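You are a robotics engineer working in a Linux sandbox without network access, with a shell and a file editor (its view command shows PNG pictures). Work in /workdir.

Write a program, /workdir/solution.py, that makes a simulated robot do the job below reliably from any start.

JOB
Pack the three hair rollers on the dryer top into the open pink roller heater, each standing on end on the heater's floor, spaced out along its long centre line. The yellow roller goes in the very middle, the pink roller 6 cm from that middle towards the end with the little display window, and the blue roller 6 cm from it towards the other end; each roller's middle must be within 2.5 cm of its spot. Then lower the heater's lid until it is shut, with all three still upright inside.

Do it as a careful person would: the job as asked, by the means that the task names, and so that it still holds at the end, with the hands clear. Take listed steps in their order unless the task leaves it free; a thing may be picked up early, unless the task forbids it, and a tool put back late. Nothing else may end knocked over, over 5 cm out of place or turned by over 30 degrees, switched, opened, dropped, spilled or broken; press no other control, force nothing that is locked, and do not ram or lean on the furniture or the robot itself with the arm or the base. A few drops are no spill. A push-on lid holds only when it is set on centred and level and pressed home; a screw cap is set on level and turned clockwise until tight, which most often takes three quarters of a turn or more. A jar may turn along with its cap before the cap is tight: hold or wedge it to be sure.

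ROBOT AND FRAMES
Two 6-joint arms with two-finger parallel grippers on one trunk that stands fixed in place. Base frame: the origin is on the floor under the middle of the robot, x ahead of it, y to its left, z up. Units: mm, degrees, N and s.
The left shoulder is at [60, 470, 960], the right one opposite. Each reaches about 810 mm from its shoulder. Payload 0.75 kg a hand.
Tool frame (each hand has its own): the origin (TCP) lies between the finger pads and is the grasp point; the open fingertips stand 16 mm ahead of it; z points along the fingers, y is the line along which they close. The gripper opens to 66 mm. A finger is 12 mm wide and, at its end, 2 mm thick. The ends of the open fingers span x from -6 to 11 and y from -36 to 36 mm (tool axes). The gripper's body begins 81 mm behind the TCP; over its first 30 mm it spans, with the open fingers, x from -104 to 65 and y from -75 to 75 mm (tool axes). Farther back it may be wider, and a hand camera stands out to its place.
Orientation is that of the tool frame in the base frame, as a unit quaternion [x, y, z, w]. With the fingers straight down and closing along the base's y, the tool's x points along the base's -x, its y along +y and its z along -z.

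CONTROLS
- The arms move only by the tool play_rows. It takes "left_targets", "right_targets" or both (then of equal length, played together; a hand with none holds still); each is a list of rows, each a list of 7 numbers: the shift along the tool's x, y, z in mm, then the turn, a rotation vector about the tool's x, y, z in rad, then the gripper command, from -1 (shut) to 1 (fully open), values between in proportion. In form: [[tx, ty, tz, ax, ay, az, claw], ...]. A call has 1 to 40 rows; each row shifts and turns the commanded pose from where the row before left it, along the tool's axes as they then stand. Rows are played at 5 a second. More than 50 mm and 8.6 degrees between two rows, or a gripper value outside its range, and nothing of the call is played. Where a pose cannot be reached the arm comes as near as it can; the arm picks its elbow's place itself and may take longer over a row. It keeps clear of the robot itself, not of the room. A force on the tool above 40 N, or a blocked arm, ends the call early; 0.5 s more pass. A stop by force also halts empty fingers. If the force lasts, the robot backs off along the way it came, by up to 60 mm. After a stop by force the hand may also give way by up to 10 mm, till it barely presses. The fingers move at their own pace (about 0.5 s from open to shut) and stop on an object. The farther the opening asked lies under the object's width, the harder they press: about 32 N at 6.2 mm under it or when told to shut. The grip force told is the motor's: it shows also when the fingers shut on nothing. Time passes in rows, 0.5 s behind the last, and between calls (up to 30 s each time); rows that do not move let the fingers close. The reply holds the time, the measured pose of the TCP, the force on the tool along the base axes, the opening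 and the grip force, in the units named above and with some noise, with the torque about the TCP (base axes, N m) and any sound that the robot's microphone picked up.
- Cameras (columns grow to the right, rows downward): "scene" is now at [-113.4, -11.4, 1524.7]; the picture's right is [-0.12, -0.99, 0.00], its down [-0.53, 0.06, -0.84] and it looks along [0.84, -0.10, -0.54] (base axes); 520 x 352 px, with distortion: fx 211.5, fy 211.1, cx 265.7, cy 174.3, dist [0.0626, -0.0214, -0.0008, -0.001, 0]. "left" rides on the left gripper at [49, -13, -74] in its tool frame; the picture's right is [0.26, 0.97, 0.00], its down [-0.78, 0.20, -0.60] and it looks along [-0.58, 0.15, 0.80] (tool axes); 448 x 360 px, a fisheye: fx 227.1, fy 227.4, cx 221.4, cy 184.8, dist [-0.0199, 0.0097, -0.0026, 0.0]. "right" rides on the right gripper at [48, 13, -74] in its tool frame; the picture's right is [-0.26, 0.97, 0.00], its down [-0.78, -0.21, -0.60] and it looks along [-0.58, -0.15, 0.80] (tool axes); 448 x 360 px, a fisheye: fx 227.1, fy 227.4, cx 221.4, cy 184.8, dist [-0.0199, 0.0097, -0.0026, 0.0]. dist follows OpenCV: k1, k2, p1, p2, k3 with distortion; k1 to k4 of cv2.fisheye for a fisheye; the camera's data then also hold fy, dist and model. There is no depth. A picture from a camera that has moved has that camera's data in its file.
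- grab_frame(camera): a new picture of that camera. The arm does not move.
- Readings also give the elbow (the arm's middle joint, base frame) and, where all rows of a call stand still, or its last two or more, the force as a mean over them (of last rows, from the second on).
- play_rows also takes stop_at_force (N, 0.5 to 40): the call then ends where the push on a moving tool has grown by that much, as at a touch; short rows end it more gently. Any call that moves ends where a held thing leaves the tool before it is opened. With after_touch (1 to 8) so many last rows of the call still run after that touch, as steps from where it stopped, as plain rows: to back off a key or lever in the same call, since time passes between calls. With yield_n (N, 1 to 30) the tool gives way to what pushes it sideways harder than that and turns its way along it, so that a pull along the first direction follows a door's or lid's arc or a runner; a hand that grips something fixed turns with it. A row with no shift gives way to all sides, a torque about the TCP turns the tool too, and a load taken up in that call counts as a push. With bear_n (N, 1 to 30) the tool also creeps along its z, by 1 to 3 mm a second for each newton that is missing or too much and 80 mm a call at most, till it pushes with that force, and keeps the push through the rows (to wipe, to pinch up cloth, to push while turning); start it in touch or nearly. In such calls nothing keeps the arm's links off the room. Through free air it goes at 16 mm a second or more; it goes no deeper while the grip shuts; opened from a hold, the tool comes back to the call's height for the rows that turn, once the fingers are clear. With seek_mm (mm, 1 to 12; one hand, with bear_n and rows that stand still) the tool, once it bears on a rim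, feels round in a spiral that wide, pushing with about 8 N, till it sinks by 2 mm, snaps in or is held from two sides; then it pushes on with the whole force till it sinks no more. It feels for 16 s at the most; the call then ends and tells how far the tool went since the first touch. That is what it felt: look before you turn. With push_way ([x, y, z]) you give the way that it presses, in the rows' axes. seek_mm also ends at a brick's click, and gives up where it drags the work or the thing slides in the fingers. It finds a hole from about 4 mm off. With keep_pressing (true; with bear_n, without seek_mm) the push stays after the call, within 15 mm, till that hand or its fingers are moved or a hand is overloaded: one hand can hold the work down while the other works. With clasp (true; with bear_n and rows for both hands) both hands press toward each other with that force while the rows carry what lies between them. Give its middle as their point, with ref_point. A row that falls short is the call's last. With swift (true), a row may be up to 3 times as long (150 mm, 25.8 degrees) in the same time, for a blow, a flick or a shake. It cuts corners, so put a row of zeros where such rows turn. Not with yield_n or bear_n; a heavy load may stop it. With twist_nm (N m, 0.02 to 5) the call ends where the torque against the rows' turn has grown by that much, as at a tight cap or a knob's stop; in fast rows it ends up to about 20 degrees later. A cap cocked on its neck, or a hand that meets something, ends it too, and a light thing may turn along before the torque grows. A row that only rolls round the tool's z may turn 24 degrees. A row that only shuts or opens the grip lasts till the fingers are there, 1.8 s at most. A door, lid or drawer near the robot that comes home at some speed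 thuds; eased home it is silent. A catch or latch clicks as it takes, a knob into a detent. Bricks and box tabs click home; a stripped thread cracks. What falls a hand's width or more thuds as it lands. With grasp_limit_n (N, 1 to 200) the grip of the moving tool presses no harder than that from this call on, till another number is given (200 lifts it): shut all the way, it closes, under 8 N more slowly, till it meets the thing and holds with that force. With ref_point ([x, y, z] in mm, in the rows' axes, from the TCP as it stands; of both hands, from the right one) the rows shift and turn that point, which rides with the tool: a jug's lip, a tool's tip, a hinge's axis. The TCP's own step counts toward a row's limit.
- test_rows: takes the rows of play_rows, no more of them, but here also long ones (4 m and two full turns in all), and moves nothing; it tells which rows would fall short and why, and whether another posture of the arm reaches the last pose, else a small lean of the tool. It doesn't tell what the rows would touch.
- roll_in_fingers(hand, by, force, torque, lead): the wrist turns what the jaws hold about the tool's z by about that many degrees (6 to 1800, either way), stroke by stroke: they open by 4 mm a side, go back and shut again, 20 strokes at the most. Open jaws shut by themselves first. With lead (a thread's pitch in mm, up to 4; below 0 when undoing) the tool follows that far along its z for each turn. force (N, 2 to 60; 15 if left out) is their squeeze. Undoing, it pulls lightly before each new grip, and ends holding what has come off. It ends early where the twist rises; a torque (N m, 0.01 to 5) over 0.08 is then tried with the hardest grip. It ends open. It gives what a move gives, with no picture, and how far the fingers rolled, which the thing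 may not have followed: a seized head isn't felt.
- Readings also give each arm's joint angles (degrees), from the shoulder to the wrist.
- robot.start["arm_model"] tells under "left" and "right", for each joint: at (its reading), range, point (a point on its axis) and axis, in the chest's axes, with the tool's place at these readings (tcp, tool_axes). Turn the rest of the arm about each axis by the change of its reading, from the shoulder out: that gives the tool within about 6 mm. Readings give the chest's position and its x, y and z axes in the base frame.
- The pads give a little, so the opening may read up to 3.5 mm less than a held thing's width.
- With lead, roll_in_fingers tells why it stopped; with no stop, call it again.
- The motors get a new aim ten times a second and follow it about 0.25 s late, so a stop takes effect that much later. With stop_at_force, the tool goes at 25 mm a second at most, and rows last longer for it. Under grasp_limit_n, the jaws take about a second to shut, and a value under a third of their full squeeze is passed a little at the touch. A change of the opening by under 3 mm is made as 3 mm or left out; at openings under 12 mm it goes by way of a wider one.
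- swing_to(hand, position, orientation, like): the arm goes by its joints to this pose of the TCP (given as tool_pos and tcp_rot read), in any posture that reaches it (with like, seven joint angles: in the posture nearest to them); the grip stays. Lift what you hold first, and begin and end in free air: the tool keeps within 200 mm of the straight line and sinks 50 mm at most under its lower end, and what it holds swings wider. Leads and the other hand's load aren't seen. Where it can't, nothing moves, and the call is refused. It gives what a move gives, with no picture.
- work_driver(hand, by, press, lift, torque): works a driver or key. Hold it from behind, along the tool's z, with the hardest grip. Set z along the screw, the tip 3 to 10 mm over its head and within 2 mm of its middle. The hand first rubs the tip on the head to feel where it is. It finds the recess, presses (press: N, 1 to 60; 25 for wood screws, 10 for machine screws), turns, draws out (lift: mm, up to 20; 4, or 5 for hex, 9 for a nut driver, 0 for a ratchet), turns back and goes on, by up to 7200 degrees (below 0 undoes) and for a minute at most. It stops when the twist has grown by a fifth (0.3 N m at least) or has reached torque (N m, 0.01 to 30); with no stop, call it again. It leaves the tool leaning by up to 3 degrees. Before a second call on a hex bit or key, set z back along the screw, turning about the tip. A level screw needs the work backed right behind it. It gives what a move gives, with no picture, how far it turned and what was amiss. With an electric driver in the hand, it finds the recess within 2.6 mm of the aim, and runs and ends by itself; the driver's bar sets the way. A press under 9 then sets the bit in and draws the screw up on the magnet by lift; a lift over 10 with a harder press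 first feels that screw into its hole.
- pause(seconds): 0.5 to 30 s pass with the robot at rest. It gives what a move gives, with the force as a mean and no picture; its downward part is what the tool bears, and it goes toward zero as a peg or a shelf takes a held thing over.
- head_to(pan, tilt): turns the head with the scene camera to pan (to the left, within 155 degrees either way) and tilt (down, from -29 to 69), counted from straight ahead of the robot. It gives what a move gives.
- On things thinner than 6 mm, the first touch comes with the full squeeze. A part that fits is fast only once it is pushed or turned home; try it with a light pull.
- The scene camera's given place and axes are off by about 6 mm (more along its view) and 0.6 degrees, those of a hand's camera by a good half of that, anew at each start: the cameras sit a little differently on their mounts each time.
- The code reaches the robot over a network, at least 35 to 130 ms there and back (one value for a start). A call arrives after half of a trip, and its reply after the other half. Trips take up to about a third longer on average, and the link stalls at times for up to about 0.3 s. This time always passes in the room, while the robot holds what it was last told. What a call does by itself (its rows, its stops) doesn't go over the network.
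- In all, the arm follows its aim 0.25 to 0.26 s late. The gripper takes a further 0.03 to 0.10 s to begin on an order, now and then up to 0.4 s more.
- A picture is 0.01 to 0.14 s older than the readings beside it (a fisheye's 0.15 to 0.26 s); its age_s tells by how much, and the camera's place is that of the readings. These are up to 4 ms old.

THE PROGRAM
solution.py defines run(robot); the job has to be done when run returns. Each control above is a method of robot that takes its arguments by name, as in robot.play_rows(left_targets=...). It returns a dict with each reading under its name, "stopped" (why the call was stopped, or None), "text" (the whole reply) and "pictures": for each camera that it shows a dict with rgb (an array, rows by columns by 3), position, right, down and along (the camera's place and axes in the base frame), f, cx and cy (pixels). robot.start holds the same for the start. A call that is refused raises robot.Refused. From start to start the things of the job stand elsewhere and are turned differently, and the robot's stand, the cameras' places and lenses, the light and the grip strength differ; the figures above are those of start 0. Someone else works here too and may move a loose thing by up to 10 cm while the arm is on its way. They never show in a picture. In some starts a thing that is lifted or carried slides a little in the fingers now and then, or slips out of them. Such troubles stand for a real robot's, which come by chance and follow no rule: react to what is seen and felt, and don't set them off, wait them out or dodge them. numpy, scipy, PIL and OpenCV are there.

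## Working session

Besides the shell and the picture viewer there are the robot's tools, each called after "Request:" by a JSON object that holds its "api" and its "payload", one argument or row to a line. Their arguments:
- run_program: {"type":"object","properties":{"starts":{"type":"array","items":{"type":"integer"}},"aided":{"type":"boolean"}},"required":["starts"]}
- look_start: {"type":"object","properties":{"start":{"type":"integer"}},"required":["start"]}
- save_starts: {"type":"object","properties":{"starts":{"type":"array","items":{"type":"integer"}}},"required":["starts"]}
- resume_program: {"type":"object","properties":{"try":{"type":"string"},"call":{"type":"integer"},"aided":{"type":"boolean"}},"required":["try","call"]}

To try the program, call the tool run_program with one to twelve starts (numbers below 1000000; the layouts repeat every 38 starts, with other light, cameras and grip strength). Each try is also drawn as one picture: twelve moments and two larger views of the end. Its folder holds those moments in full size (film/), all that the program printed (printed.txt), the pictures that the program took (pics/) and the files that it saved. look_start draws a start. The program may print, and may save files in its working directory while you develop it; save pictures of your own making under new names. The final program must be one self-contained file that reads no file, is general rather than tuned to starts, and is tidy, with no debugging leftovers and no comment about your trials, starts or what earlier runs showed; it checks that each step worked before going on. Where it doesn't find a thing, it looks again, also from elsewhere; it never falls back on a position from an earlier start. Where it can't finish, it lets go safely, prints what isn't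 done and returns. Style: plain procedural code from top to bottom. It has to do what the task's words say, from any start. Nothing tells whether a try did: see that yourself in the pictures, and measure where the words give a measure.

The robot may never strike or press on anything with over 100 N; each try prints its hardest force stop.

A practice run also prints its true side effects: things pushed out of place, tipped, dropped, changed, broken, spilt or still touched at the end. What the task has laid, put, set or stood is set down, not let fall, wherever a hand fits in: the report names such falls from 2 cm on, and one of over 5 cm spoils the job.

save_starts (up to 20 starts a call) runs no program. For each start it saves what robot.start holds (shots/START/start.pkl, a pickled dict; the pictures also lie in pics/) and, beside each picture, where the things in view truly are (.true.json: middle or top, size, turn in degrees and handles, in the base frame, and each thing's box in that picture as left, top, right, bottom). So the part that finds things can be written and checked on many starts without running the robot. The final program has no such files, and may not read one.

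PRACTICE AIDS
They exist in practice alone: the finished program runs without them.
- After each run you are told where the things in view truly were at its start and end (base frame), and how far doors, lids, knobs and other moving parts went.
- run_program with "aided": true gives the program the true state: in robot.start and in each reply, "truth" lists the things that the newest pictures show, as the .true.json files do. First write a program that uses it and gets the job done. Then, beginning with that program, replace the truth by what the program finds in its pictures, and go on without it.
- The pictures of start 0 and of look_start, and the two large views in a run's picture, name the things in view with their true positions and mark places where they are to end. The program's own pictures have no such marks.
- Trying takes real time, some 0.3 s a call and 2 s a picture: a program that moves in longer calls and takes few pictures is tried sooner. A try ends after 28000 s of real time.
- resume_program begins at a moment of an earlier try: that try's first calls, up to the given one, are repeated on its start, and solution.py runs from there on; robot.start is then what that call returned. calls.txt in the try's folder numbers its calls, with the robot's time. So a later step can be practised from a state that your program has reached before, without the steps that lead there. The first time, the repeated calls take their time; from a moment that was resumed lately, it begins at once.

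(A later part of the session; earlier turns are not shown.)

```bash
cd /workdir && cat src/g_steps.py; cat dev/p24.py dev/probe.py
```

```text
# ---------------------------------------------------------------- the steps of the job

def stands_in_tub(job, colour):
    centre, axis = job["rollers"].get(colour, (None, None))
    return axis is Z and in_tub(centre)


def off_spot(job, colour):
    return np.linalg.norm(job["rollers"][colour][0][:2] - SPOTS[colour]) if stands_in_tub(job, colour) else np.inf


def is_packed(job, colour):
    return off_spot(job, colour) < SPOT_TOLERANCE


def all_packed(job):
    return all(is_packed(job, colour) for colour in SPOTS)


def forget(job, colour):
    """Drops a roller's place, keeping it only as a hint of where to look first."""
    if colour in job["rollers"]:
        job["hints"][colour] = job["rollers"].pop(colour)[0]


def leave_wall(job, arm):
    """Turns an arm that stands close to the side wall inward, and makes that its resting place."""
    inward = -np.sign(SHOULDERS[arm["hand"]][1]) * np.eye(6)[0]
    turns = [turn for turn in (0, 6, 12, 18) if clearance(arm, arm["q"] + turn * inward, 66, obstacles(job)) > 45]
    if turns and turns[0] > 0:
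        arm["home"] = arm["q"] + turns[0] * inward
        move(job, arm, [arm["home"]], pace=15)


def find_heater(job):
    """Looks for the heater with the head camera, if need be with the arms away and the head turned."""
    if survey(job) or (park(job) and survey(job)):
        return True
    for pan, tilt in ((0, 35), (-25, 35), (25, 35)):
        job["robot"].head_to(pan=pan, tilt=tilt)
        if survey(job):
            return True
    return False


def look_at(job, arm, point, heading, distance=250, **options):
    """Looks at a point with a hand camera, if the arm can get there with room to spare."""
    tool = aim(heading, 28)
    tcp = point - distance * aim(heading, 40)[:, 2] - tool @ arm["camera"]["at"]
    goal, gap = joints_for(arm, tcp, tool, 15), max(arm["gap"], PICK_GAP)
    if goal is None or clearance(arm, goal, gap, obstacles(job)) < 25:
        return []
    return look(job, arm, **options) if approach(job, arm, goal, gap, 40) else []


def look_at_heater(job, arm, times, **options):
    """Looks at the heater from this arm's side and from the front. Returns whether it was seen."""
    side, sightings = np.sign(SHOULDERS[arm["hand"]][1]), 0
    for heading, distance in ((45, 300), (15, 230), (35, 260), (60, 260), (15, 320)):
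        if sightings < times and not job["lost"]:
            sightings += "heater" in look_at(job, arm, np.array([-30, side * 20, 50]), -side * heading, distance, **options)
    return sightings > 0


def calibrate(job, arm):
    """Before an arm's first work, finds how it stands to the heater."""
    if not arm["calibrated"]:
        arm["calibrated"] = look_at_heater(job, arm, 2)
    return arm["calibrated"]


def search(job, colour):
    """Looks for a roller with the head, then with the hands all round the heater and into it."""
    hint = job["hints"].get(colour, np.array([140, -60, 30]))
    if not in_tub(hint):
        survey(job)
    views = [(arm, np.array([x, np.sign(SHOULDERS[hand][1]) * y, 40]), -np.sign(SHOULDERS[hand][1]) * heading)
             for hand, arm in job["arms"].items()
             for x, y, heading in ((10, 30, 15), (10, -30, 15), (10, 0, 60), (130, 70, 75), (110, 130, 45), (0, 200, 15),
                                   (-130, 0, 30), (-120, 170, 10), (200, 180, 40), (50, 320, 0))]
    while views and colour not in job["rollers"] and not job["lost"]:
        costs = [np.linalg.norm(point - hint) + 80 * is_parked(arm) for arm, point, _ in views]
        arm, point, heading = views.pop(int(np.argmin(costs)))
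        if calibrate(job, arm) and colour not in job["rollers"]:
            look_at(job, arm, point, heading, 220)
    if colour not in job["rollers"] and park(job):
        survey(job)
    return colour in job["rollers"]


def back_out(job, arm, distance):
    """Draws the hand back along its fingers."""
    tcp, tool, _ = true_pose(arm, arm["q"])
    path = straight(arm, tcp, tcp - distance * tool[:, 2], tool, 15)
    return path is not None and move(job, arm, path, pace=10)


def still_holds(job, arm):
    """Whether the roller is still between the fingers. If it has gone, it is left to come to rest."""
    if arm["holds"] is not None and arm["gap"] < 18:
        print("The", arm["holds"], "roller slipped out of the fingers.")
        job["hints"][arm["holds"]] = true_pose(arm, arm["q"])[0] * [1, 1, 0]
        arm["holds"] = arm["load"] = None
        job["robot"].pause(seconds=3)
    return arm["holds"] is not None


def pick(job, colour, hand, load, tool, gap):
    """Takes a roller and lifts it, looking at it twice on the way in. Returns whether it is held."""
    arm, planned, (held_at, up) = job["arms"][hand], job["rollers"][colour], load
    note("PICK", colour, hand, round(angle_between(up, -Z)), tool[:, 2].round(2), gap, planned[0], "e%.0f" % (held_at - load_at(round(angle_between(up, -Z)))[0])[0])  #DBG

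    def stand_off(back):
        centre, axis = job["rollers"][colour]
        turned = swing(tool @ up, axis * np.sign(axis @ tool @ up)) @ tool
        return joints_for(arm, centre - turned @ (held_at + back * Z), turned, 3 + back // 10)

    if stand_off(80) is None or not approach(job, arm, stand_off(80), gap):
        return False
    for stages in ((70, 50, 32), (22, 10, 0)):
        job["vague"][colour] = np.inf
        if colour not in look(job, arm):
            forget(job, colour)
            return False
        path = [stand_off(back) for back in stages]
        if shift_of(planned, job["rollers"][colour]) > (12 if gap == PICK_GAP else 5) or any(q is None for q in path):
            return False
        if not (move(job, arm, path, pace=9) and settle(job, arm, path[-1])):
            back_out(job, arm, 60)
            return False
    tcp, reached, _ = true_pose(arm, arm["q"])
    centre, axis = job["rollers"][colour]
    forget(job, colour)
    set_gap(job, arm, 0, grasp_limit_n=GRIP_FORCE)
    if not 20 < arm["gap"] < 2 * ROLLER_RADIUS + 3:
        set_gap(job, arm, gap)
        back_out(job, arm, 80)
        look(job, arm)
        return False
    arm["holds"] = colour
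    arm["load"] = (centre - tcp) @ reached * [1, 0, 1], unit(axis @ reached * [1, 0, 1] * np.sign(axis @ reached @ up))
    note("  expected load", *arm["load"], "nominal", held_at)  #DBG
    move(job, arm, choose_lift(job, arm, hover_height(centre)), pace=12)
    if still_holds(job, arm):
        look(job, arm)
    return arm["holds"] is not None


def set_down(job, arm, place, heading, tilt):
    """Stands the held roller on a place. Returns False if it has to start anew or has lost it."""
    colour, planned, hover = arm["holds"], arm["load"], hover_height(place)

    def postures(*heights):
        pose = standing_pose(arm["load"], place, heading, tilt)
        path = [over(arm, *pose, height) for height in heights]
        return [] if any(q is None for q in path) else path

    if not (postures(hover) and travel(job, arm, postures(hover)[0])):
        return False
    for heights in (np.linspace(hover, 22, 6), (22, 14, 7)):
        if not still_holds(job, arm):
            return False
        look(job, arm)
        if job["lost"] or np.linalg.norm(np.cross(planned[1], arm["load"][1])) > 0.05 or not postures(*heights):
            return False
        if heights[0] == hover and not settle(job, arm, postures(hover)[0], (3, 3, 8)):
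            return False
        if not (move(job, arm, postures(*heights)[1:], pace=9) and settle(job, arm, postures(*heights)[-1], (1.8, 1.8, 5))):
            return False
    for _ in range(3):
        if not (still_holds(job, arm) and postures(0, -2)):
            return False
        move(job, arm, postures(-2), pace=3, touching=True)
        if true_pose(arm, arm["q"])[0][2] < true_pose(arm, postures(0)[0])[0][2] + 1.5:
            break
    let_go(job, arm)
    job["hints"][colour] = place
    return colour in look(job, arm)


def let_go(job, arm):
    set_gap(job, arm, RELEASE_GAP)
    arm["holds"] = arm["load"] = None
    back_out(job, arm, 100)


def carry(job, arm, aside=False):
    """Sets down what the hand holds, on its spot if it can. Returns whether the hand is empty."""
    for attempt in range(6):
        if still_holds(job, arm) and (not job["lost"] or find_heater(job)):
            setting = choose_setting(job, arm, aside or attempt > 3)
            if setting is not None:
                set_down(job, arm, *setting)
    return not still_holds(job, arm)


def bring(job, colour):
    """Takes one roller to its spot, or to a place for a regrasp. Returns False if it finds no way."""
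    if colour not in job["rollers"]:
        return search(job, colour) or job["lost"]
    grasp = choose_grasp(job, colour)
    if grasp is None:
        return False
    arm = job["arms"][grasp[0]]
    if not arm["calibrated"]:
        return calibrate(job, arm) or job["lost"]
    if pick(job, colour, *grasp):
        job["misses"] = 0
        return carry(job, arm)
    job["misses"] += 1
    return job["misses"] % 4 > 0


def confirm_packing(job):
    """Looks afresh at each roller in the tub. Returns whether all three stand on their spots."""
    for colour in SPOTS:
        forget(job, colour)
    look_at_heater(job, min(job["arms"].values(), key=is_parked), 1)
    return all((colour in job["rollers"] or search(job, colour)) and is_packed(job, colour) for colour in SPOTS)


def pack_rollers(job):
    """Packs the outer rollers first, as that leaves the fingers most room. Returns whether all are in."""
    stuck = []
    for _ in range(40):
        if job["lost"] and not find_heater(job):
            return False
        waiting = [colour for colour in SPOTS if not is_packed(job, colour)]
        if not waiting and confirm_packing(job):
            return True
        if waiting:
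            colour = min(waiting, key=lambda colour: (stuck.count(colour), colour in job["rollers"]))
            if stuck.count(colour) > 1 or any(arm["holds"] for arm in job["arms"].values()):
                return False
            if not bring(job, colour):
                if colour not in stuck:
                    forget(job, colour)
                stuck.append(colour)
    return False


def look_at_lid(job):
    """Measures the lid's angle from the side. Returns whether that worked."""
    arm = min(job["arms"].values(), key=is_parked)
    goals = [astride_lid(arm, 14, flip, slant, -45) for flip, slant in product((1, -1), (0, 15, 30))]
    goals = [q for q in goals if q is not None and clearance(arm, q, PICK_GAP, obstacles(job)) > 15]
    if goals and approach(job, arm, min(goals, key=lambda q: np.abs(q - arm["q"]).sum()), PICK_GAP):
        if "heater" in look(job, arm, lid_moved=True):
            return True
    return look_at_heater(job, arm, 1, lid_moved=True)


def lead_lid(job, end):
    """Leads the lid between the fingers to an angle."""
    plan = choose_leading(job, job["arms"].values(), end)
    if plan is None or not calibrate(job, plan[0]):
        return
    arm = plan[0]
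    if not approach(job, arm, plan[1][0], 36):
        return
    look(job, arm)
    plan = choose_leading(job, [arm], end)
    if plan is None or job["lost"]:
        return
    _, coming, arc, leaving = plan
    if move(job, arm, coming, pace=9) and settle(job, arm, coming[-1]):
        set_gap(job, arm, LID_GAP)
        if move(job, arm, arc[1:], pace=12) and settle(job, arm, arc[-1], (3, 3, 2)) and move(job, arm, leaving, pace=5):
            job["lid"] = end
            return
    back_out(job, arm, 60)


def ready_to_push(job, plan):
    """Shuts the fingers and brings them up to the lid. Returns whether they got there."""
    if plan is None or not calibrate(job, plan[0]):
        return False
    arm, path = plan
    return approach(job, arm, path[0], 0) and move(job, arm, path[1:3], pace=6)


def press_lid(job):
    """Eases the lid's front home. Returns whether the fingertips got down to its shut height."""
    plan = choose_push(job, pressing_places, (30, 45))
    if not ready_to_push(job, plan):
        return False
    arm, path = plan
    move(job, arm, path[3:], pace=0.8, touching=True)
    short = true_pose(arm, arm["q"])[0][2] - true_pose(arm, path[3])[0][2]
    note("  pressed, short by %.1f" % short)  #DBG
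    move(job, arm, path[2::-1], pace=10)
    return short < 8


def lift_lid(job):
    """Lifts the lid by its tab, far enough for the fingers to get astride it."""
    plan = choose_push(job, lifting_places, (70, 78))
    if ready_to_push(job, plan):
        arm, path = plan
        if settle(job, arm, path[2]) and move(job, arm, path[3:], pace=4):
            job["lid"] = LID_LIFTED
        back_out(job, arm, 60)


def shut_lid(job):
    """Lowers the lid, presses it home and looks at it after each. Returns whether it is shut."""
    for _ in range(6):
        if job["lost"] and not find_heater(job):
            return False
        home = press_lid(job) if job["lid"] < 20 else lead_lid(job, LID_LOWERED)
        if look_at_lid(job) and home and job["lid"] <= LID_SHUT:
            return True
    return False


def open_lid(job):
    """Lifts the lid, leads it up and looks at it after each. Returns whether it stands open."""
    for _ in range(4):
        if job["lost"] and not find_heater(job):
            return False
        if job["lid"] < 20:
            lift_lid(job)
        else:
            lead_lid(job, LID_OPEN + 2)
        if look_at_lid(job) and job["lid"] > LID_OPEN - 7:
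            return True
    return False


def confirm_under_lid(job):
    """Looks at the rollers through the shut lid. Returns whether all three still stand on their spots."""
    for colour in SPOTS:
        forget(job, colour)
    arm = min(job["arms"].values(), key=is_parked)
    side = np.sign(SHOULDERS[arm["hand"]][1])
    for heading, y, distance in ((15, 0, 200), (45, 0, 250), (0, -30, 210), (25, 30, 180)):
        if not all_packed(job):
            look_at(job, arm, np.array([-10, side * y, 70]), -side * heading, distance)
    return all_packed(job)


def pack_and_shut(job):
    """The job itself; if a roller is amiss under the lid, that is opened again. Returns whether it is shut."""
    for reopenings in range(3):
        if not (pack_rollers(job) or all(stands_in_tub(job, colour) for colour in SPOTS)) or not shut_lid(job):
            return False
        if confirm_under_lid(job) or reopenings == 2:
            break
        print("Not every roller is seen on its spot under the lid, so the lid is opened again.")
        if not open_lid(job):
            return shut_lid(job)
    return True


def finish(job):
    """Sets down anything that is still held and takes the hands away."""
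    for arm in job["arms"].values():
        if not carry(job, arm, aside=True):
            tcp, tool, _ = true_pose(arm, arm["q"])
            points, things = tcp + np.r_[hand_points(30), roller_rims(*arm["load"])] @ tool.T, obstacles(job)
            drop = next(drop for drop in range(0, 900, 2) if obstacle_distance(points - drop * Z, things).min() < 0)
            move(job, arm, straight(arm, tcp, tcp - drop * Z, tool, 15) or [arm["q"]], pace=8, touching=True)
            let_go(job, arm)
    park(job)
# practice probe: after packing, stands a roller close behind the front wall and packs again, several times
def run(robot):
    job = {"robot": robot, "arms": {}, "rollers": {}, "vague": {}, "hints": {}, "lid": LID_OPEN,
           "room": (np.zeros(3), np.eye(3)), "lost": True, "misses": 0}
    find_heater(job)
    job["arms"] = {hand: new_arm(robot.start, hand, job["heater"]) for hand in SHOULDERS}
    for arm in job["arms"].values():
        leave_wall(job, arm)
    print("packed", pack_rollers(job))
    real = load_at
    for colour, place in (("yellow", (-27, 0)), ("yellow", (-24, -14)), ("pink", (-26, 52)), ("yellow", (-25, 14)), ("blue", (-26, -52))):
        globals()["load_at"] = lambda lean, edgeward=0: real(lean, 7)
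        best = (-np.inf,)
        for (hand, arm), lean in product(job["arms"].items(), TUB_LEANS):
            g = grasps(job, colour, job["rollers"][colour], [(hand, lean)])
            for heading in range(-30, 31, 5):
                tcp, tool = standing_pose(load_at(lean), np.r_[place, TUB_FLOOR], heading, 0)
                q = joints_for(arm, tcp, tool)
                if g and q is not None and over(arm, tcp, tool, 88) is not None and over(arm, tcp, tool, 22) is not None:
                    room = clearance(arm, q, 39, obstacles(job, colour)) - strain([q])
                    if room > best[0]:
                        best = room, hand, g[hand, lean][1:], heading
        globals()["load_at"] = real
        if best[0] < -4:
            print("cannot", colour, place); continue
        arm = job["arms"][best[1]]
        if calibrate(job, arm) and pick(job, colour, best[1], *best[2]):
            for _ in range(3):
                if arm["holds"]:
                    set_down(job, arm, np.r_[place, TUB_FLOOR], best[3], 0)
            carry(job, arm)
        before = job["rollers"].get(colour, [np.zeros(3)])[0][:2]
        print(colour, before, "->", pack_rollers(job), job["rollers"].get(colour, [np.zeros(3)])[0][:2])
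    finish(job)
import glob,sys
fs=sorted(glob.glob('/workdir/src/[a-z]_*.py'))
src=''.join(open(f).read() for f in fs)+'\n\n'+open(sys.argv[1]).read()
open('/workdir/solution.py','w').write(src); compile(src,'solution.py','exec')
```

```bash
cd /workdir && cat src/d_look.py
```

```text
# ---------------------------------------------------------------- finding things

def border_rays(patch, rays):
    return rays[patch & grow(~patch, 3)]


def in_tub(centre):
    return abs(centre[0]) < 50 and abs(centre[1]) < 95


def on_dryer(centre):
    beside_heater = box_distance(centre[:2], np.array([-95, -100]), np.array([55, 100])) > 5
    return beside_heater and box_distance(centre, *np.array(WORKSPACE)) < 0


def shift_of(before, after):
    """How far a roller's ends have moved."""
    tilt = np.linalg.norm(np.cross(before[1], after[1]))
    return np.linalg.norm(after[0] - before[0]) + tilt * ROLLER_LENGTH / 2


def screens(job, standing=True):
    """The boxes that can hide a roller: the heater's walls, ledge and lid, and the shades."""
    boxes = [(low - 2, high + 2) for low, high in HEATER_PARTS[[0, 1, 2, 3, 5]]] + SHADES * standing
    return [(np.zeros(3), np.eye(3), *np.array(box)) for box in boxes] + heater_boxes(job["lid"])[2:]


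def guesses(view, sight, farthest, known):
    """Centres, axes and doubts to start a roller's fit from: where it was, standing, then lying."""
    slack = 3.0 if farthest < 250 else 1.5
    if known is not None and known[1] is Z and angle_between(known[0] - view["at"], sight) < 12:
        floor = TUB_FLOOR * in_tub(known[0])
        yield floor, np.r_[known[0][:2], floor + ROLLER_LENGTH / 2], Z, [10, 10, slack, slack / 3, slack / 3, 0]
    postures = [(Z, ROLLER_LENGTH / 2, [80, 80, slack, slack / 3, slack / 3, 0])]
    postures += [(spin(Z, heading) @ X, ROLLER_RADIUS, [80, 80, slack, 0, 0, 60]) for heading in (0, 60, 120)]
    for (axis, height, doubt), floor in product(postures, (0, TUB_FLOOR)):
        way = at_height(view["at"], sight, floor + height * (1.6 if floor else 1)) - view["at"]
        centre = np.r_[(view["at"] + way * min(1, farthest / np.linalg.norm(way)))[:2], floor + height]
        if np.abs(centre[:2]).max() < (130 if floor else 520):
            yield floor, centre, axis, doubt


def find_roller(job, colour, view, rays, patch, hidden):
    """The roller that a patch shows and the doubt about its place, or None. Standing is likelier."""
    farthest = 1.1 * view["lens"]["f"] * np.sqrt(2 * ROLLER_RADIUS * ROLLER_LENGTH / patch.sum())
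    best, least, upright, walls = None, 1.8, np.inf, (obstacles(job)[0], [])
    for floor, guess, axis, doubt in guesses(view, unit(rays[patch].mean(0)), farthest, job["rollers"].get(colour)):
        standing = axis is Z
        (centre, lie), miss, share, vague = fit_roller(view, border_rays(patch, rays), hidden,
                                                       screens(job, standing), guess, axis, doubt)
        miss = (miss if standing else 1.5 * miss + 0.3) + 0.005 * vague
        fits = in_tub(centre) and obstacle_distance(roller_rims(centre, lie), walls).min() > -7 if floor else on_dryer(centre)
        note("   try", patch.sum(), floor, axis, doubt[0], centre, lie.round(2), "%.2f %.2f %.1f" % (miss, share, vague), fits, level=2)  #DBG
        if standing and fits:
            upright = min(upright, miss)
        if miss < least and fits and (share > 0.25 if standing else share > 0.6 and miss < upright + 1.2):
            vague = 2 * vague + 0.01 * np.linalg.norm(centre - view["at"]) / share
            best, least = ((centre, Z if standing else lie), vague), miss
        if least < 0.9:
            break
    return best


def roller_patches(mask):
    """The mask's largest patches; first, the largest together with what a cord may have cut off it."""
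    patches = blobs(mask, 25)
    if len(patches) > 1:
        around = grow(patches[0], 2 * int(np.sqrt(patches[0].sum()) / 4) + 1)
        pieces = [patch for patch in patches if (patch & around).any()]
        if len(pieces) > 1:
            patches.insert(0, np.any(pieces, axis=0))
    return patches


def note_rollers(job, view, masks, hidden):
    """Updates the places of the loose rollers that a picture shows, and returns their colours."""
    rays, seen = pixel_rays(view), []
    near = np.isfinite(ray_hits(view["at"], rays, (*job["room"], *np.array(WORKSPACE)))) & ~hidden
    for colour in sorted(set(SPOTS) - {arm["holds"] for arm in job["arms"].values()}):
        others = grow(np.any([mask for other, mask in masks.items() if other != colour], axis=0), 5)
        fits = (find_roller(job, colour, view, rays, patch, hidden | others) for patch in roller_patches(masks[colour] & near))
        found = next(filter(None, fits), None)
        if found is not None:
            (roller, vague), known = found, job["rollers"].get(colour)
            if known is None or vague < 1.3 * job["vague"][colour] or shift_of(known, roller) > 12 + 1.5 * vague:
                job["rollers"][colour], job["vague"][colour] = roller, vague
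            seen.append(colour)
            note("  saw", colour, roller[0], "" if roller[1] is Z else "LYING %s" % roller[1].round(2), "+-%.1f" % vague, "" if job["rollers"][colour] is roller else "(kept)")  #DBG
    return seen


def note_tops(job, view, image, hidden):
    """The same under the shut lid, through which a standing roller's top shows as a faint disc."""
    tint, seen = tint_of(blur(image, 1.8)), []
    tops = np.array(list(product(range(-34, 35, 2), range(-80, 81, 2), [TUB_FLOOR + ROLLER_LENGTH])))
    ring = roller_rims(np.zeros(3), Z, 24)[:24] * [1, 1, 0]
    inner, outer = (project(view, (tops[:, None] + scale * ring).reshape(-1, 3)) for scale in (0.8, 1.22))
    steps = np.stack([sample(tint[..., k], inner) - sample(tint[..., k], outer) for k in (0, 1)], axis=1)
    steps[sample(1.0 - hidden, inner) * sample(1.0 - hidden, outer) < 0.9] = 0
    for colour, (typical, _, _) in TINTS.items():
        a, b = unit(np.array(typical))
        along, across = (np.sort((steps @ way).reshape(-1, 24), axis=1) for way in ((a, b), (-b, a)))
        scores = along[:, 3:15].mean(1) - 0.7 * np.abs(across[:, 6:18].mean(1))
        if colour in job["hints"]:
            scores += 0.003 * (np.linalg.norm((tops - job["hints"][colour])[:, :2], axis=1) < 8)
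        note("  top", colour, tops[scores.argmax()][:2], "%.4f next %.4f" % (scores.max(), scores[np.linalg.norm(tops - tops[scores.argmax()], axis=1) > 12].max()))  #DBG
        if scores.max() > 0.008:
            job["rollers"][colour], job["vague"][colour] = (tops[scores.argmax()] - Z * ROLLER_LENGTH / 2, Z), 10.0
            seen.append(colour)
    return seen


def note_load(job, arm, view, mask, hidden):
    """Measures how the held roller sits in the fingers; where little of it shows, only if it has sunk."""
    tcp, tool, _ = true_pose(arm, arm["q"])
    before = tcp + tool @ arm["load"][0], tool @ arm["load"][1]
    freedoms = [([2, 2, 10, 1.5, 1.5, 1.5], 2.6), ([10, 10, 10, 25, 25, 25], 1.3)]
    for patch, (doubt, allowed) in product(blobs(mask & ~hidden, 400)[:1], freedoms):
        (centre, axis), miss, share, _ = fit_roller(view, border_rays(patch, pixel_rays(view)), hidden,
                                                    screens(job), *before, doubt)
        note("  load", "z %.0f" % before[0][2], "moved", centre - before[0], "tilt %.1f miss %.2f share %.2f" % (angle_between(axis, before[1]), miss, share))  #DBG
        swung, sunk = angle_between(axis, before[1]) > 6, before[0][2] - centre[2]
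        if miss < allowed and share > 0.45:
            arm["load"] = tool.T @ (centre - tcp), tool.T @ (axis if swung else before[1])
            (swung or sunk > 3) and note("  LOAD CHANGED")  #DBG
            return
        if miss < allowed and not swung:
            if share > 0.05 and sunk > 3:
                arm["load"] = arm["load"][0] - sunk * tool[2], arm["load"][1]
                note("  LOAD CHANGED")  #DBG
            return


def from_heater(view, heater):
    back = spin(Z, -heater[3])
    return placed(view, -back @ heater[:3], back)


def follow_heater(job, heater):
    """Carries what is known over into the heater's new frame, if the heater has been moved."""
    change = (heater - job.setdefault("heater", heater)) * [1, 1, 0, 1]
    if np.linalg.norm(change * [1, 1, 0, 2]) > 10:
        print("The heater has been moved.")
        origin, axes = -spin(Z, -heater[3]) @ change[:3], spin(Z, -change[3])
        job["heater"], job["room"] = heater, (origin + axes @ job["room"][0], axes @ job["room"][1])
        for colour, (centre, axis) in job["rollers"].items():
            if not in_tub(centre):
                job["rollers"][colour] = origin + axes @ centre, Z if axis is Z else axes @ axis
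        for arm in job["arms"].values():
            arm["calibration"] = arm["calibration"] + np.r_[np.zeros(9), change]
            arm["doubt"] = arm["doubt"] + np.diag(CALIBRATION_JOLT ** 2)


def survey(job):
    """Finds the heater and the rollers with the head camera. Returns whether it found the heater."""
    picture = job["robot"].grab_frame(camera="scene")["pictures"]["scene"]
    view = view_of(picture)
    rays = pixel_rays(view)
    ground = at_height(view["at"], rays, DRYER_HEIGHT)
    ahead = (ground[..., 0] > 250) & (np.abs(ground[..., 1]) < 600)
    white = white_of(picture["rgb"][ahead & (ground[..., 0] < 900)])
    if white is None:
        return False
    image = picture["rgb"] / white
    masks, pink, dark = tint_masks(image), pinkness(image), blur(image.max(2), 1) < 30
    usable = ~grow(masks["blue"] | masks["yellow"] | dark, 3)
    for patch in blobs((blur(pink, 1.5) > 0.08) & ahead & (ground[..., 0] < 1300) & usable, 500):
        middle = at_height(view["at"], unit(rays[patch].mean(0)), DRYER_HEIGHT + TUB[1][2])
        fits = [fit_outline(pink, usable, lambda state: from_heater(view, state),
                            lambda v: heater_outline(v, job["lid"]),
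                            np.r_[middle[:2], DRYER_HEIGHT, yaw], np.diag([25, 25, 4, 10.0]) ** 2)
                for yaw in range(-80, 81, 20)]
        heater, _, matched, shown = max(fits, key=lambda fit: fit[2])
        note("scene", heater, matched, shown)  #DBG
        if matched > max(80, 0.7 * shown):
            follow_heater(job, heater)
            note_rollers(job, from_heater(view, heater), masks, grow(dark, 5))
            job["lost"] = False
            return True
    return False


def measure_mount(arm, picture):
    """Finds from the fingers' edges how far the hand camera sits off its given place."""
    camera = dict(arm["camera"], lens=picture)
    darkness = -0.35 * np.log(picture["rgb"].mean(2) + 60)
    mount, _, matched, shown = fit_outline(darkness, np.ones(darkness.shape), lambda s: placed(camera, s, np.eye(3)),
                                           lambda v: finger_outline(v, arm["gap"]), np.zeros(3), np.eye(3) * 2.8 ** 2)
    note("  mount", mount, matched, shown)  #DBG
    if matched > 0.6 * shown > 0:
        arm["mount"], arm["mount known"] = mount, True


def take_picture(job, arm):
    """A white-balanced hand picture, the camera in the tool's axes and the pixels that show nothing."""
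    picture = job["robot"].grab_frame(camera=arm["hand"])["pictures"][arm["hand"]]
    if not arm["mount known"] and arm["holds"] is None and arm["gap"] > 40:
        measure_mount(arm, picture)
    camera = placed(dict(arm["camera"], lens=picture), arm["mount"], np.eye(3))
    fingers = finger_mask(camera, arm["gap"])
    view = placed(camera, *true_pose(arm, arm["q"])[:2])
    rays = pixel_rays(view)
    ground = at_height(view["at"], rays, 0)
    heater = (np.zeros(3), np.eye(3), np.array([-110, -115, 0]), np.array([90, 115, 220]))
    bare = (np.abs(ground[..., :2] - [60, -100]) < [230, 330]).all(2) & np.isinf(ray_hits(view["at"], rays, heater))
    white = white_of(picture["rgb"][bare & ~fingers])
    if white is not None:
        arm["white"] = white
    return picture["rgb"] / arm["white"], camera, grow(fingers | (blur(picture["rgb"].max(2), 1.5) < 24), 5)


def look(job, arm, lid_moved=False):
    """Updates the arm's calibration, its load and the rollers' places. Returns what it saw."""
    image, camera, hidden = take_picture(job, arm)
    masks, pink, seen = tint_masks(image), pinkness(image), []
    dump("looks", DEBUG["n"] + 1, dict(arm, camera=dict(arm["camera"], lens=None)), dict(job["rollers"]), camera, job["lid"])  #DBG
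    usable = ~grow(np.any([hidden] + [patch for colour in SPOTS for patch in blobs(masks[colour], 40)], axis=0), 9)

    def view_at(calibration):
        return placed(camera, *true_pose(arm, arm["q"], calibration)[:2])

    if lid_moved:
        job["lid"] = fit_lid(pink, usable, view_at(arm["calibration"]), 3.0)
    drift = np.diag(CALIBRATION_DRIFT ** 2) * np.clip(np.abs(arm["q"] - arm["looked from"]).max() / 20, 0.2, 2)
    for jolt, least, share in ((0, 25, 0.48), (1, 60, 0.75)):
        calibration, doubt, matched, shown = fit_outline(
            pink, usable, view_at, lambda view: heater_outline(view, job["lid"]),
            arm["calibration"], arm["doubt"] + drift + jolt * np.diag(CALIBRATION_JOLT ** 2))
        note("  look", arm["hand"], "JOLT" * jolt, "%d/%d" % (matched, shown), "shift", true_pose(arm, arm["q"], calibration)[0] - true_pose(arm, arm["q"])[0], "cal", calibration)  #DBG
        if matched > max(least, share * shown):
            arm["calibration"], arm["doubt"], arm["looked from"] = calibration, doubt, arm["q"]
            seen.append("heater")
        if seen or shown < 60:
            break
    else:
        before = job["heater"]
        job["lost"] = not survey(job) or job["heater"] is not before
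    view = view_at(arm["calibration"])
    if lid_moved and "heater" in seen:
        job["lid"] = fit_lid(pink, usable, view, 1.2)
        note("  LID", job["lid"])  #DBG
    if arm["holds"] is not None:
        note_load(job, arm, view, masks[arm["holds"]], hidden)
    if job["lid"] > 60 and not job["lost"]:
        seen += note_rollers(job, view, masks, hidden)
    if job["lid"] <= LID_SHUT and "heater" in seen and not lid_moved:
        seen += note_tops(job, view, image, hidden)
    draw(job, arm, image, camera, view, usable)  #DBG
    return seen
```

Request:
{"api": "run_program", "payload": {
  "starts": [100,101,102,103,104,105,106,107,108,109,110,111]
}}

```text
start 100: the program ran to its end; ended at 319 s after 122 calls; force stops 0; side effects: none; picture: runs/025_start100/film.png
truly, at the start (base frame, mm): hair roller middle [346.0, 164.0, 945.0], turned 155.0 degrees; hair roller middle [628.0, -69.0, 945.0], turned 160.0 degrees; hair roller middle [485.0, -103.0, 945.0], turned -4.0 degrees; roller heater lid middle [556.0, 40.0, 1067.0], turned to 100.0 degrees (shut 0.0, open 100.0); lip balm middle [600.0, 220.0, 948.0], turned -90.0 degrees
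truly, at the end (base frame, mm): roller heater lid middle [487.0, 40.0, 1010.0], turned to -0.0 degrees (shut 0.0, open 100.0); lip balm middle [600.0, 220.0, 948.0], turned -90.0 degrees; roller heater start button middle [414.0, -35.0, 955.0], slid to -0.0 (shut 0.0, open 3.0)
truly, parts that move: roller heater lid turns from 0 (shut) to 100 (open) degrees: 100 at the start, -0 to 100 on the way, -0 at the end; roller heater start button slides from 0 (shut) to 3 (open) mm: -0 at the start, -0 to -0 on the way, -0 at the end; dryer heat dial turns from 0 (shut) to 110 (open) degrees: 110 at the start, 110 to 110 on the way, 110 at the end; dryer cycle dial turns from 0 (shut) to 240 (open) degrees: 0 at the start, 0 to 0 on the way, 0 at the end; dryer lint screen slides from 0 (shut) to 200 (open) mm: -0 at the start, -0 to -0 on the way, -0 at the end; dryer start button slides from 0 (shut) to 3 (open) mm: -0 at the start, -0 to -0 on the way, -0 at the end; dryer door turns from 0 (shut) to 88 (open) degrees: -0 at the start, -0 to -0 on the way, -0 at the end; washer start button slides from 0 (shut) to 3 (open) mm: -0 at the start, -0 to -0 on the way, -0 at the end
The pink roller stands 8 mm from its spot.
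The blue roller stands 12 mm from its spot.
The yellow roller stands 4 mm from its spot.
The lid is shut.

start 101: the program ran to its end; ended at 315 s after 121 calls; force stops 0; side effects: none; picture: runs/025_start101/film.png
truly, at the start (base frame, mm): hair roller middle [544.0, 211.0, 945.0], turned 70.0 degrees; hair roller middle [580.0, -90.0, 945.0], turned -116.0 degrees; hair roller middle [360.0, -187.0, 945.0], turned 20.0 degrees; roller heater lid middle [556.0, -10.0, 1067.0], turned to 100.0 degrees (shut 0.0, open 100.0); washer lid middle [570.0, 702.0, 910.0], turned to -0.0 degrees (shut 0.0, open 100.0); roller heater start button middle [414.0, -85.0, 955.0], slid to -0.0 (shut 0.0, open 3.0)
truly, at the end (base frame, mm): hair roller middle [496.0, 40.0, 961.0], turned 108.0 degrees; roller heater lid middle [486.0, -10.0, 1010.0], turned to -0.0 degrees (shut 0.0, open 100.0); washer lid middle [570.0, 702.0, 910.0], turned to -0.0 degrees (shut 0.0, open 100.0); roller heater start button middle [414.0, -85.0, 955.0], slid to -0.0 (shut 0.0, open 3.0)
truly, parts that move: roller heater lid turns from 0 (shut) to 100 (open) degrees: 100 at the start, -0 to 100 on the way, -0 at the end; washer lid turns from 0 (shut) to 100 (open) degrees: -0 at the start, -0 to -0 on the way, -0 at the end; roller heater start button slides from 0 (shut) to 3 (open) mm: -0 at the start, -0 to -0 on the way, -0 at the end; dryer lint screen slides from 0 (shut) to 200 (open) mm: -0 at the start, -0 to -0 on the way, -0 at the end; dryer heat dial turns from 0 (shut) to 110 (open) degrees: 110 at the start, 110 to 110 on the way, 110 at the end; dryer start button slides from 0 (shut) to 3 (open) mm: -0 at the start, -0 to -0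 on the way, -0 at the end; dryer cycle dial turns from 0 (shut) to 240 (open) degrees: 0 at the start, 0 to 0 on the way, 0 at the end; washer start button slides from 0 (shut) to 3 (open) mm: -0 at the start, -0 to -0 on the way, -0 at the end
The pink roller stands 12 mm from its spot.
The blue roller stands 10 mm from its spot.
The yellow roller stands 6 mm from its spot.
The lid is shut.

start 102: the program ran to its end; ended at 307 s after 121 calls; force stops 0; side effects: none; picture: runs/025_start102/film.png
truly, at the start (base frame, mm): hair roller middle [456.0, 196.0, 945.0], turned 161.0 degrees; hair roller middle [649.0, -150.0, 945.0], turned 124.0 degrees; hair roller middle [539.0, -154.0, 945.0], turned 99.0 degrees; roller heater lid middle [556.0, 40.0, 1067.0], turned to 100.0 degrees (shut 0.0, open 100.0); lip balm middle [600.0, 220.0, 948.0], turned -90.0 degrees
truly, at the end (base frame, mm): roller heater lid middle [486.0, 40.0, 1010.0], turned to -0.0 degrees (shut 0.0, open 100.0); lip balm middle [600.0, 220.0, 948.0], turned -90.0 degrees
truly, parts that move: roller heater lid turns from 0 (shut) to 100 (open) degrees: 100 at the start, -0 to 100 on the way, -0 at the end; roller heater start button slides from 0 (shut) to 3 (open) mm: -0 at the start, -0 to -0 on the way, -0 at the end; dryer cycle dial turns from 0 (shut) to 240 (open) degrees: 0 at the start, 0 to 0 on the way, 0 at the end; dryer heat dial turns from 0 (shut) to 110 (open) degrees: 110 at the start, 110 to 110 on the way, 110 at the end; dryer lint screen slides from 0 (shut) to 200 (open) mm: -0 at the start, -0 to -0 on the way, -0 at the end; dryer start button slides from 0 (shut) to 3 (open) mm: -0 at the start, -0 to -0 on the way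, -0 at the end; dryer door turns from 0 (shut) to 88 (open) degrees: -0 at the start, -0 to -0 on the way, -0 at the end; washer start button slides from 0 (shut) to 3 (open) mm: -0 at the start, -0 to -0 on the way, -0 at the end
The pink roller stands 8 mm from its spot.
The blue roller stands 12 mm from its spot.
The yellow roller stands 4 mm from its spot.
The lid is shut.

start 103: the program ran to its end; ended at 356 s after 132 calls; force stops 2, the hardest at 40 N; side effects: none; picture: runs/025_start103/film.png
truly, at the start (base frame, mm): hair roller middle [533.0, 238.0, 945.0], turned -152.0 degrees; hair roller middle [560.0, -137.0, 945.0], turned -29.0 degrees; roller heater lid middle [556.0, 40.0, 1067.0], turned to 100.0 degrees (shut 0.0, open 100.0); lip balm middle [600.0, 220.0, 948.0], turned -90.0 degrees
truly, at the end (base frame, mm): hair roller middle [492.0, 92.0, 961.0], turned -108.0 degrees; roller heater top [490.0, 40.0, 931.0], turned -90.0 degrees; hair roller middle [491.0, 39.0, 961.0], turned 24.0 degrees; hair roller middle [489.0, -13.0, 961.0], turned 0.0 degrees; roller heater lid middle [486.0, 40.0, 1010.0], turned to -0.0 degrees (shut 0.0, open 100.0); lip balm middle [600.0, 220.0, 948.0], turned -90.0 degrees; roller heater start button middle [414.0, -35.0, 955.0], slid to -0.0 (shut 0.0, open 3.0)
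truly, parts that move: roller heater lid turns from 0 (shut) to 100 (open) degrees: 100 at the start, -0 to 100 on the way, -0 at the end; roller heater start button slides from 0 (shut) to 3 (open) mm: -0 at the start, -0 to -0 on the way, -0 at the end; dryer lint screen slides from 0 (shut) to 200 (open) mm: -0 at the start, -0 to -0 on the way, -0 at the end; dryer heat dial turns from 0 (shut) to 110 (open) degrees: 110 at the start, 110 to 110 on the way, 110 at the end; dryer start button slides from 0 (shut) to 3 (open) mm: -0 at the start, -0 to -0 on the way, -0 at the end; dryer cycle dial turns from 0 (shut) to 240 (open) degrees: 0 at the start, 0 to 0 on the way, 0 at the end; washer start button slides from 0 (shut) to 3 (open) mm: -0 at the start, -0 to -0 on the way, -0 at the end; dryer door turns from 0 (shut) to 88 (open) degrees: -0 at the start, -0 to -0 on the way, -0 at the end
The pink roller stands 8 mm from its spot.
The blue roller stands 6 mm from its spot.
The yellow roller stands 3 mm from its spot.
The lid is shut.

start 104: the program ran to its end; ended at 378 s after 132 calls; force stops 0; side effects: none; picture: runs/025_start104/film.png
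truly, at the start (base frame, mm): hair roller middle [479.0, 187.0, 945.0], turned -149.0 degrees; hair roller middle [673.0, -88.0, 945.0], turned -132.0 degrees; hair roller middle [434.0, -163.0, 945.0], turned -111.0 degrees; roller heater lid middle [556.0, 40.0, 1067.0], turned to 100.0 degrees (shut 0.0, open 100.0); lip balm middle [600.0, 220.0, 948.0], turned -90.0 degrees
truly, at the end (base frame, mm): roller heater lid middle [486.0, 40.0, 1010.0], turned to -0.0 degrees (shut 0.0, open 100.0); lip balm middle [600.0, 220.0, 948.0], turned -90.0 degrees
truly, parts that move: roller heater lid turns from 0 (shut) to 100 (open) degrees: 100 at the start, -0 to 100 on the way, -0 at the end; roller heater start button slides from 0 (shut) to 3 (open) mm: -0 at the start, -0 to -0 on the way, -0 at the end; dryer cycle dial turns from 0 (shut) to 240 (open) degrees: 0 at the start, 0 to 0 on the way, 0 at the end; dryer heat dial turns from 0 (shut) to 110 (open) degrees: 110 at the start, 110 to 110 on the way, 110 at the end; dryer lint screen slides from 0 (shut) to 200 (open) mm: -0 at the start, -0 to -0 on the way, -0 at the end; dryer door turns from 0 (shut) to 88 (open) degrees: -0 at the start, -0 to -0 on the way, -0 at the end; dryer start button slides from 0 (shut) to 3 (open) mm: -0 at the start, -0 to -0 on the way, -0 at the end; washer start button slides from 0 (shut) to 3 (open) mm: -0 at the start, -0 to -0 on the way, -0 at the end
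The pink roller stands 8 mm from its spot.
The blue roller stands 11 mm from its spot.
The yellow roller stands 0 mm from its spot.
The lid is shut.

start 105: the program ran to its end; ended at 244 s after 91 calls; force stops 0; side effects: none; picture: runs/025_start105/film.png
truly, at the start (base frame, mm): hair roller middle [539.0, 214.0, 945.0], turned -35.0 degrees; hair roller middle [655.0, -168.0, 945.0], turned 52.0 degrees; hair roller middle [404.0, -157.0, 945.0], turned -139.0 degrees; roller heater lid middle [556.0, -10.0, 1067.0], turned to 100.0 degrees (shut 0.0, open 100.0); washer lid middle [570.0, 702.0, 910.0], turned to -0.0 degrees (shut 0.0, open 100.0); roller heater start button middle [414.0, -85.0, 955.0], slid to -0.0 (shut 0.0, open 3.0)
truly, at the end (base frame, mm): roller heater lid middle [486.0, -10.0, 1010.0], turned to -0.0 degrees (shut 0.0, open 100.0); washer lid middle [570.0, 702.0, 910.0], turned to -0.0 degrees (shut 0.0, open 100.0); roller heater start button middle [414.0, -85.0, 955.0], slid to -0.0 (shut 0.0, open 3.0)
truly, parts that move: roller heater lid turns from 0 (shut) to 100 (open) degrees: 100 at the start, -0 to 100 on the way, -0 at the end; washer lid turns from 0 (shut) to 100 (open) degrees: -0 at the start, -0 to -0 on the way, -0 at the end; roller heater start button slides from 0 (shut) to 3 (open) mm: -0 at the start, -0 to -0 on the way, -0 at the end; dryer cycle dial turns from 0 (shut) to 240 (open) degrees: 0 at the start, 0 to 0 on the way, 0 at the end; washer start button slides from 0 (shut) to 3 (open) mm: -0 at the start, -0 to -0 on the way, -0 at the end; dryer heat dial turns from 0 (shut) to 110 (open) degrees: 110 at the start, 110 to 110 on the way, 110 at the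 end; dryer lint screen slides from 0 (shut) to 200 (open) mm: -0 at the start, -0 to -0 on the way, -0 at the end; dryer door turns from 0 (shut) to 88 (open) degrees: -0 at the start, -0 to -0 on the way, -0 at the end
The pink roller stands 9 mm from its spot.
The blue roller stands 8 mm from its spot.
The yellow roller stands 0 mm from its spot.
The lid is shut.

start 106: the program ran to its end; ended at 323 s after 120 calls; force stops 0; side effects: none; picture: runs/025_start106/film.png
truly, at the start (base frame, mm): hair roller middle [453.0, 193.0, 945.0], turned 104.0 degrees; hair roller middle [555.0, -106.0, 945.0], turned -90.0 degrees; hair roller middle [362.0, -121.0, 945.0], turned -56.0 degrees; roller heater lid middle [556.0, 40.0, 1067.0], turned to 100.0 degrees (shut 0.0, open 100.0); lip balm middle [600.0, 220.0, 948.0], turned -90.0 degrees
truly, at the end (base frame, mm): hair roller middle [492.0, 91.0, 961.0], turned 150.0 degrees; roller heater top [490.0, 40.0, 931.0], turned -90.0 degrees; hair roller middle [492.0, 40.0, 961.0], turned -28.0 degrees; hair roller middle [489.0, -14.0, 961.0], turned -45.0 degrees; roller heater lid middle [486.0, 40.0, 1010.0], turned to -0.0 degrees (shut 0.0, open 100.0); roller heater start button middle [414.0, -35.0, 955.0], slid to -0.0 (shut 0.0, open 3.0); lip balm middle [600.0, 220.0, 948.0], turned -90.0 degrees
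truly, parts that move: roller heater lid turns from 0 (shut) to 100 (open) degrees: 100 at the start, -0 to 100 on the way, -0 at the end; roller heater start button slides from 0 (shut) to 3 (open) mm: -0 at the start, -0 to -0 on the way, -0 at the end; dryer cycle dial turns from 0 (shut) to 240 (open) degrees: 0 at the start, 0 to 0 on the way, 0 at the end; dryer heat dial turns from 0 (shut) to 110 (open) degrees: 110 at the start, 110 to 110 on the way, 110 at the end; dryer lint screen slides from 0 (shut) to 200 (open) mm: -0 at the start, -0 to -0 on the way, -0 at the end; dryer start button slides from 0 (shut) to 3 (open) mm: -0 at the start, -0 to -0 on the way, -0 at the end
The pink roller stands 10 mm from its spot.
The blue roller stands 6 mm from its spot.
The yellow roller stands 2 mm from its spot.
The lid is shut.

start 107: the program ran to its end; ended at 293 s after 112 calls; force stops 1, the hardest at 40 N; side effects: none; picture: runs/025_start107/film.png
truly, at the start (base frame, mm): hair roller middle [472.0, 241.0, 945.0], turned 133.0 degrees; hair roller middle [567.0, -164.0, 945.0], turned 84.0 degrees; hair roller middle [371.0, -122.0, 945.0], turned -164.0 degrees; roller heater lid middle [556.0, 40.0, 1067.0], turned to 100.0 degrees (shut 0.0, open 100.0); lip balm middle [600.0, 220.0, 948.0], turned -90.0 degrees
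truly, at the end (base frame, mm): roller heater lid middle [486.0, 40.0, 1010.0], turned to -0.0 degrees (shut 0.0, open 100.0); lip balm middle [600.0, 220.0, 948.0], turned -90.0 degrees
truly, parts that move: roller heater lid turns from 0 (shut) to 100 (open) degrees: 100 at the start, -0 to 100 on the way, -0 at the end; roller heater start button slides from 0 (shut) to 3 (open) mm: -0 at the start, -0 to -0 on the way, -0 at the end; dryer cycle dial turns from 0 (shut) to 240 (open) degrees: 0 at the start, 0 to 0 on the way, 0 at the end; dryer heat dial turns from 0 (shut) to 110 (open) degrees: 110 at the start, 110 to 110 on the way, 110 at the end; washer start button slides from 0 (shut) to 3 (open) mm: -0 at the start, -0 to -0 on the way, -0 at the end; dryer lint screen slides from 0 (shut) to 200 (open) mm: -0 at the start, -0 to -0 on the way, -0 at the end; dryer door turns from 0 (shut) to 88 (open) degrees: -0 at the start, -0 to -0 on the way, -0 at the end; dryer start button slides from 0 (shut) to 3 (open) mm: -0 at the start, -0 to -0 on the way, -0 at the end
The pink roller stands 8 mm from its spot.
The blue roller stands 10 mm from its spot.
The yellow roller stands 2 mm from its spot.
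The lid is shut.

start 108: the program ran to its end; ended at 304 s after 122 calls; force stops 1, the hardest at 40 N; side effects: none; picture: runs/025_start108/film.png
truly, at the start (base frame, mm): hair roller middle [447.0, 50.0, 945.0], turned 76.0 degrees; hair roller middle [647.0, -162.0, 945.0], turned -96.0 degrees; hair roller middle [449.0, -308.0, 945.0], turned 90.0 degrees; roller heater lid middle [606.0, -110.0, 1067.0], turned to 100.0 degrees (shut 0.0, open 100.0); roller heater start button middle [464.0, -185.0, 955.0], slid to -0.0 (shut 0.0, open 3.0); washer lid middle [620.0, 602.0, 910.0], turned to -0.0 degrees (shut 0.0, open 100.0)
truly, at the end (base frame, mm): hair roller middle [545.0, -58.0, 961.0], turned 45.0 degrees; hair roller middle [546.0, -111.0, 961.0], turned -57.0 degrees; roller heater lid middle [536.0, -110.0, 1010.0], turned to -0.0 degrees (shut 0.0, open 100.0); roller heater start button middle [464.0, -185.0, 955.0], slid to -0.0 (shut 0.0, open 3.0); washer lid middle [620.0, 602.0, 910.0], turned to -0.0 degrees (shut 0.0, open 100.0)
truly, parts that move: roller heater lid turns from 0 (shut) to 100 (open) degrees: 100 at the start, -0 to 100 on the way, -0 at the end; roller heater start button slides from 0 (shut) to 3 (open) mm: -0 at the start, -0 to -0 on the way, -0 at the end; washer lid turns from 0 (shut) to 100 (open) degrees: -0 at the start, -0 to -0 on the way, -0 at the end; dryer lint screen slides from 0 (shut) to 200 (open) mm: -0 at the start, -0 to -0 on the way, -0 at the end; dryer heat dial turns from 0 (shut) to 110 (open) degrees: 110 at the start, 110 to 110 on the way, 110 at the end; dryer start button slides from 0 (shut) to 3 (open) mm: -0 at the start, -0 to -0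 on the way, -0 at the end; dryer cycle dial turns from 0 (shut) to 240 (open) degrees: 0 at the start, 0 to 0 on the way, 0 at the end
The pink roller stands 9 mm from its spot.
The blue roller stands 10 mm from its spot.
The yellow roller stands 6 mm from its spot.
The lid is shut.

start 109: the program ran to its end; ended at 343 s after 135 calls; force stops 0; side effects: none; picture: runs/025_start109/film.png
truly, at the start (base frame, mm): hair roller middle [446.0, 98.0, 945.0], turned 80.0 degrees; hair roller middle [658.0, -191.0, 945.0], turned 27.0 degrees; hair roller middle [493.0, -311.0, 945.0], turned -164.0 degrees; roller heater lid middle [606.0, -110.0, 1067.0], turned to 100.0 degrees (shut 0.0, open 100.0); roller heater start button middle [464.0, -185.0, 955.0], slid to -0.0 (shut 0.0, open 3.0); washer lid middle [620.0, 602.0, 910.0], turned to -0.0 degrees (shut 0.0, open 100.0)
truly, at the end (base frame, mm): hair roller middle [545.0, -58.0, 961.0], turned 35.0 degrees; hair roller middle [546.0, -106.0, 961.0], turned 59.0 degrees; roller heater lid middle [536.0, -110.0, 1010.0], turned to -0.0 degrees (shut 0.0, open 100.0); roller heater start button middle [464.0, -185.0, 955.0], slid to -0.0 (shut 0.0, open 3.0); washer lid middle [620.0, 602.0, 910.0], turned to -0.0 degrees (shut 0.0, open 100.0)
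truly, parts that move: roller heater lid turns from 0 (shut) to 100 (open) degrees: 100 at the start, -0 to 100 on the way, -0 at the end; roller heater start button slides from 0 (shut) to 3 (open) mm: -0 at the start, -0 to -0 on the way, -0 at the end; washer lid turns from 0 (shut) to 100 (open) degrees: -0 at the start, -0 to -0 on the way, -0 at the end; dryer lint screen slides from 0 (shut) to 200 (open) mm: -0 at the start, -0 to -0 on the way, -0 at the end; dryer heat dial turns from 0 (shut) to 110 (open) degrees: 110 at the start, 110 to 110 on the way, 110 at the end; dryer start button slides from 0 (shut) to 3 (open) mm: -0 at the start, -0 to -0 on the way, -0 at the end; dryer cycle dial turns from 0 (shut) to 240 (open) degrees: 0 at the start, 0 to 0 on the way, 0 at the end
The pink roller stands 9 mm from its spot.
The blue roller stands 8 mm from its spot.
The yellow roller stands 7 mm from its spot.
The lid is shut.

start 110: the program ran to its end; ended at 286 s after 114 calls; force stops 0; side effects: none; picture: runs/025_start110/film.png
truly, at the start (base frame, mm): hair roller middle [520.0, 108.0, 945.0], turned 112.0 degrees; hair roller middle [701.0, -280.0, 945.0], turned -36.0 degrees; hair roller middle [623.0, -316.0, 945.0], turned 140.0 degrees; roller heater lid middle [606.0, -110.0, 1067.0], turned to 100.0 degrees (shut 0.0, open 100.0); roller heater start button middle [464.0, -185.0, 955.0], slid to -0.0 (shut 0.0, open 3.0); washer lid middle [620.0, 602.0, 910.0], turned to -0.0 degrees (shut 0.0, open 100.0)
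truly, at the end (base frame, mm): hair roller middle [546.0, -57.0, 961.0], turned 62.0 degrees; roller heater lid middle [536.0, -110.0, 1010.0], turned to -0.0 degrees (shut 0.0, open 100.0); roller heater start button middle [464.0, -185.0, 955.0], slid to -0.0 (shut 0.0, open 3.0); washer lid middle [620.0, 602.0, 910.0], turned to -0.0 degrees (shut 0.0, open 100.0)
truly, parts that move: roller heater lid turns from 0 (shut) to 100 (open) degrees: 100 at the start, -0 to 100 on the way, -0 at the end; roller heater start button slides from 0 (shut) to 3 (open) mm: -0 at the start, -0 to -0 on the way, -0 at the end; washer lid turns from 0 (shut) to 100 (open) degrees: -0 at the start, -0 to -0 on the way, -0 at the end; dryer cycle dial turns from 0 (shut) to 240 (open) degrees: 0 at the start, 0 to 0 on the way, 0 at the end; washer start button slides from 0 (shut) to 3 (open) mm: -0 at the start, -0 to -0 on the way, -0 at the end; dryer heat dial turns from 0 (shut) to 110 (open) degrees: 110 at the start, 110 to 110 on the way, 110 at the end; dryer lint screen slides from 0 (shut) to 200 (open) mm: -0 at the start, -0 to -0 on the way, -0 at the end; dryer start button slides from 0 (shut) to 3 (open) mm: -0 at the start, -0 to -0 on the way, -0 at the end
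The pink roller stands 6 mm from its spot.
The blue roller stands 10 mm from its spot.
The yellow roller stands 3 mm from its spot.
The lid is shut.

start 111: the program ran to its end; ended at 256 s after 96 calls; force stops 1, the hardest at 40 N; side effects: none; picture: runs/025_start111/film.png
truly, at the start (base frame, mm): hair roller middle [355.0, 155.0, 945.0], turned 12.0 degrees; hair roller middle [628.0, -171.0, 945.0], turned 82.0 degrees; hair roller middle [362.0, -180.0, 945.0], turned 168.0 degrees; roller heater lid middle [556.0, -10.0, 1067.0], turned to 100.0 degrees (shut 0.0, open 100.0); washer lid middle [570.0, 702.0, 910.0], turned to -0.0 degrees (shut 0.0, open 100.0)
truly, at the end (base frame, mm): roller heater lid middle [486.0, -10.0, 1010.0], turned to -0.0 degrees (shut 0.0, open 100.0); roller heater start button middle [414.0, -85.0, 955.0], slid to -0.0 (shut 0.0, open 3.0); washer lid middle [570.0, 702.0, 910.0], turned to -0.0 degrees (shut 0.0, open 100.0)
truly, parts that move: roller heater lid turns from 0 (shut) to 100 (open) degrees: 100 at the start, -0 to 100 on the way, -0 at the end; washer lid turns from 0 (shut) to 100 (open) degrees: -0 at the start, -0 to -0 on the way, -0 at the end; roller heater start button slides from 0 (shut) to 3 (open) mm: -0 at the start, -0 to -0 on the way, -0 at the end; dryer heat dial turns from 0 (shut) to 110 (open) degrees: 110 at the start, 110 to 110 on the way, 110 at the end; dryer cycle dial turns from 0 (shut) to 240 (open) degrees: 0 at the start, 0 to 0 on the way, 0 at the end; dryer door turns from 0 (shut) to 88 (open) degrees: -0 at the start, -0 to -0 on the way, -0 at the end; dryer lint screen slides from 0 (shut) to 200 (open) mm: -0 at the start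, -0 to -0 on the way, -0 at the end; dryer start button slides from 0 (shut) to 3 (open) mm: -0 at the start, -0 to -0 on the way, -0 at the end
The pink roller stands 10 mm from its spot.
The blue roller stands 6 mm from its spot.
The yellow roller stands 0 mm from its spot.
The lid is shut.
```

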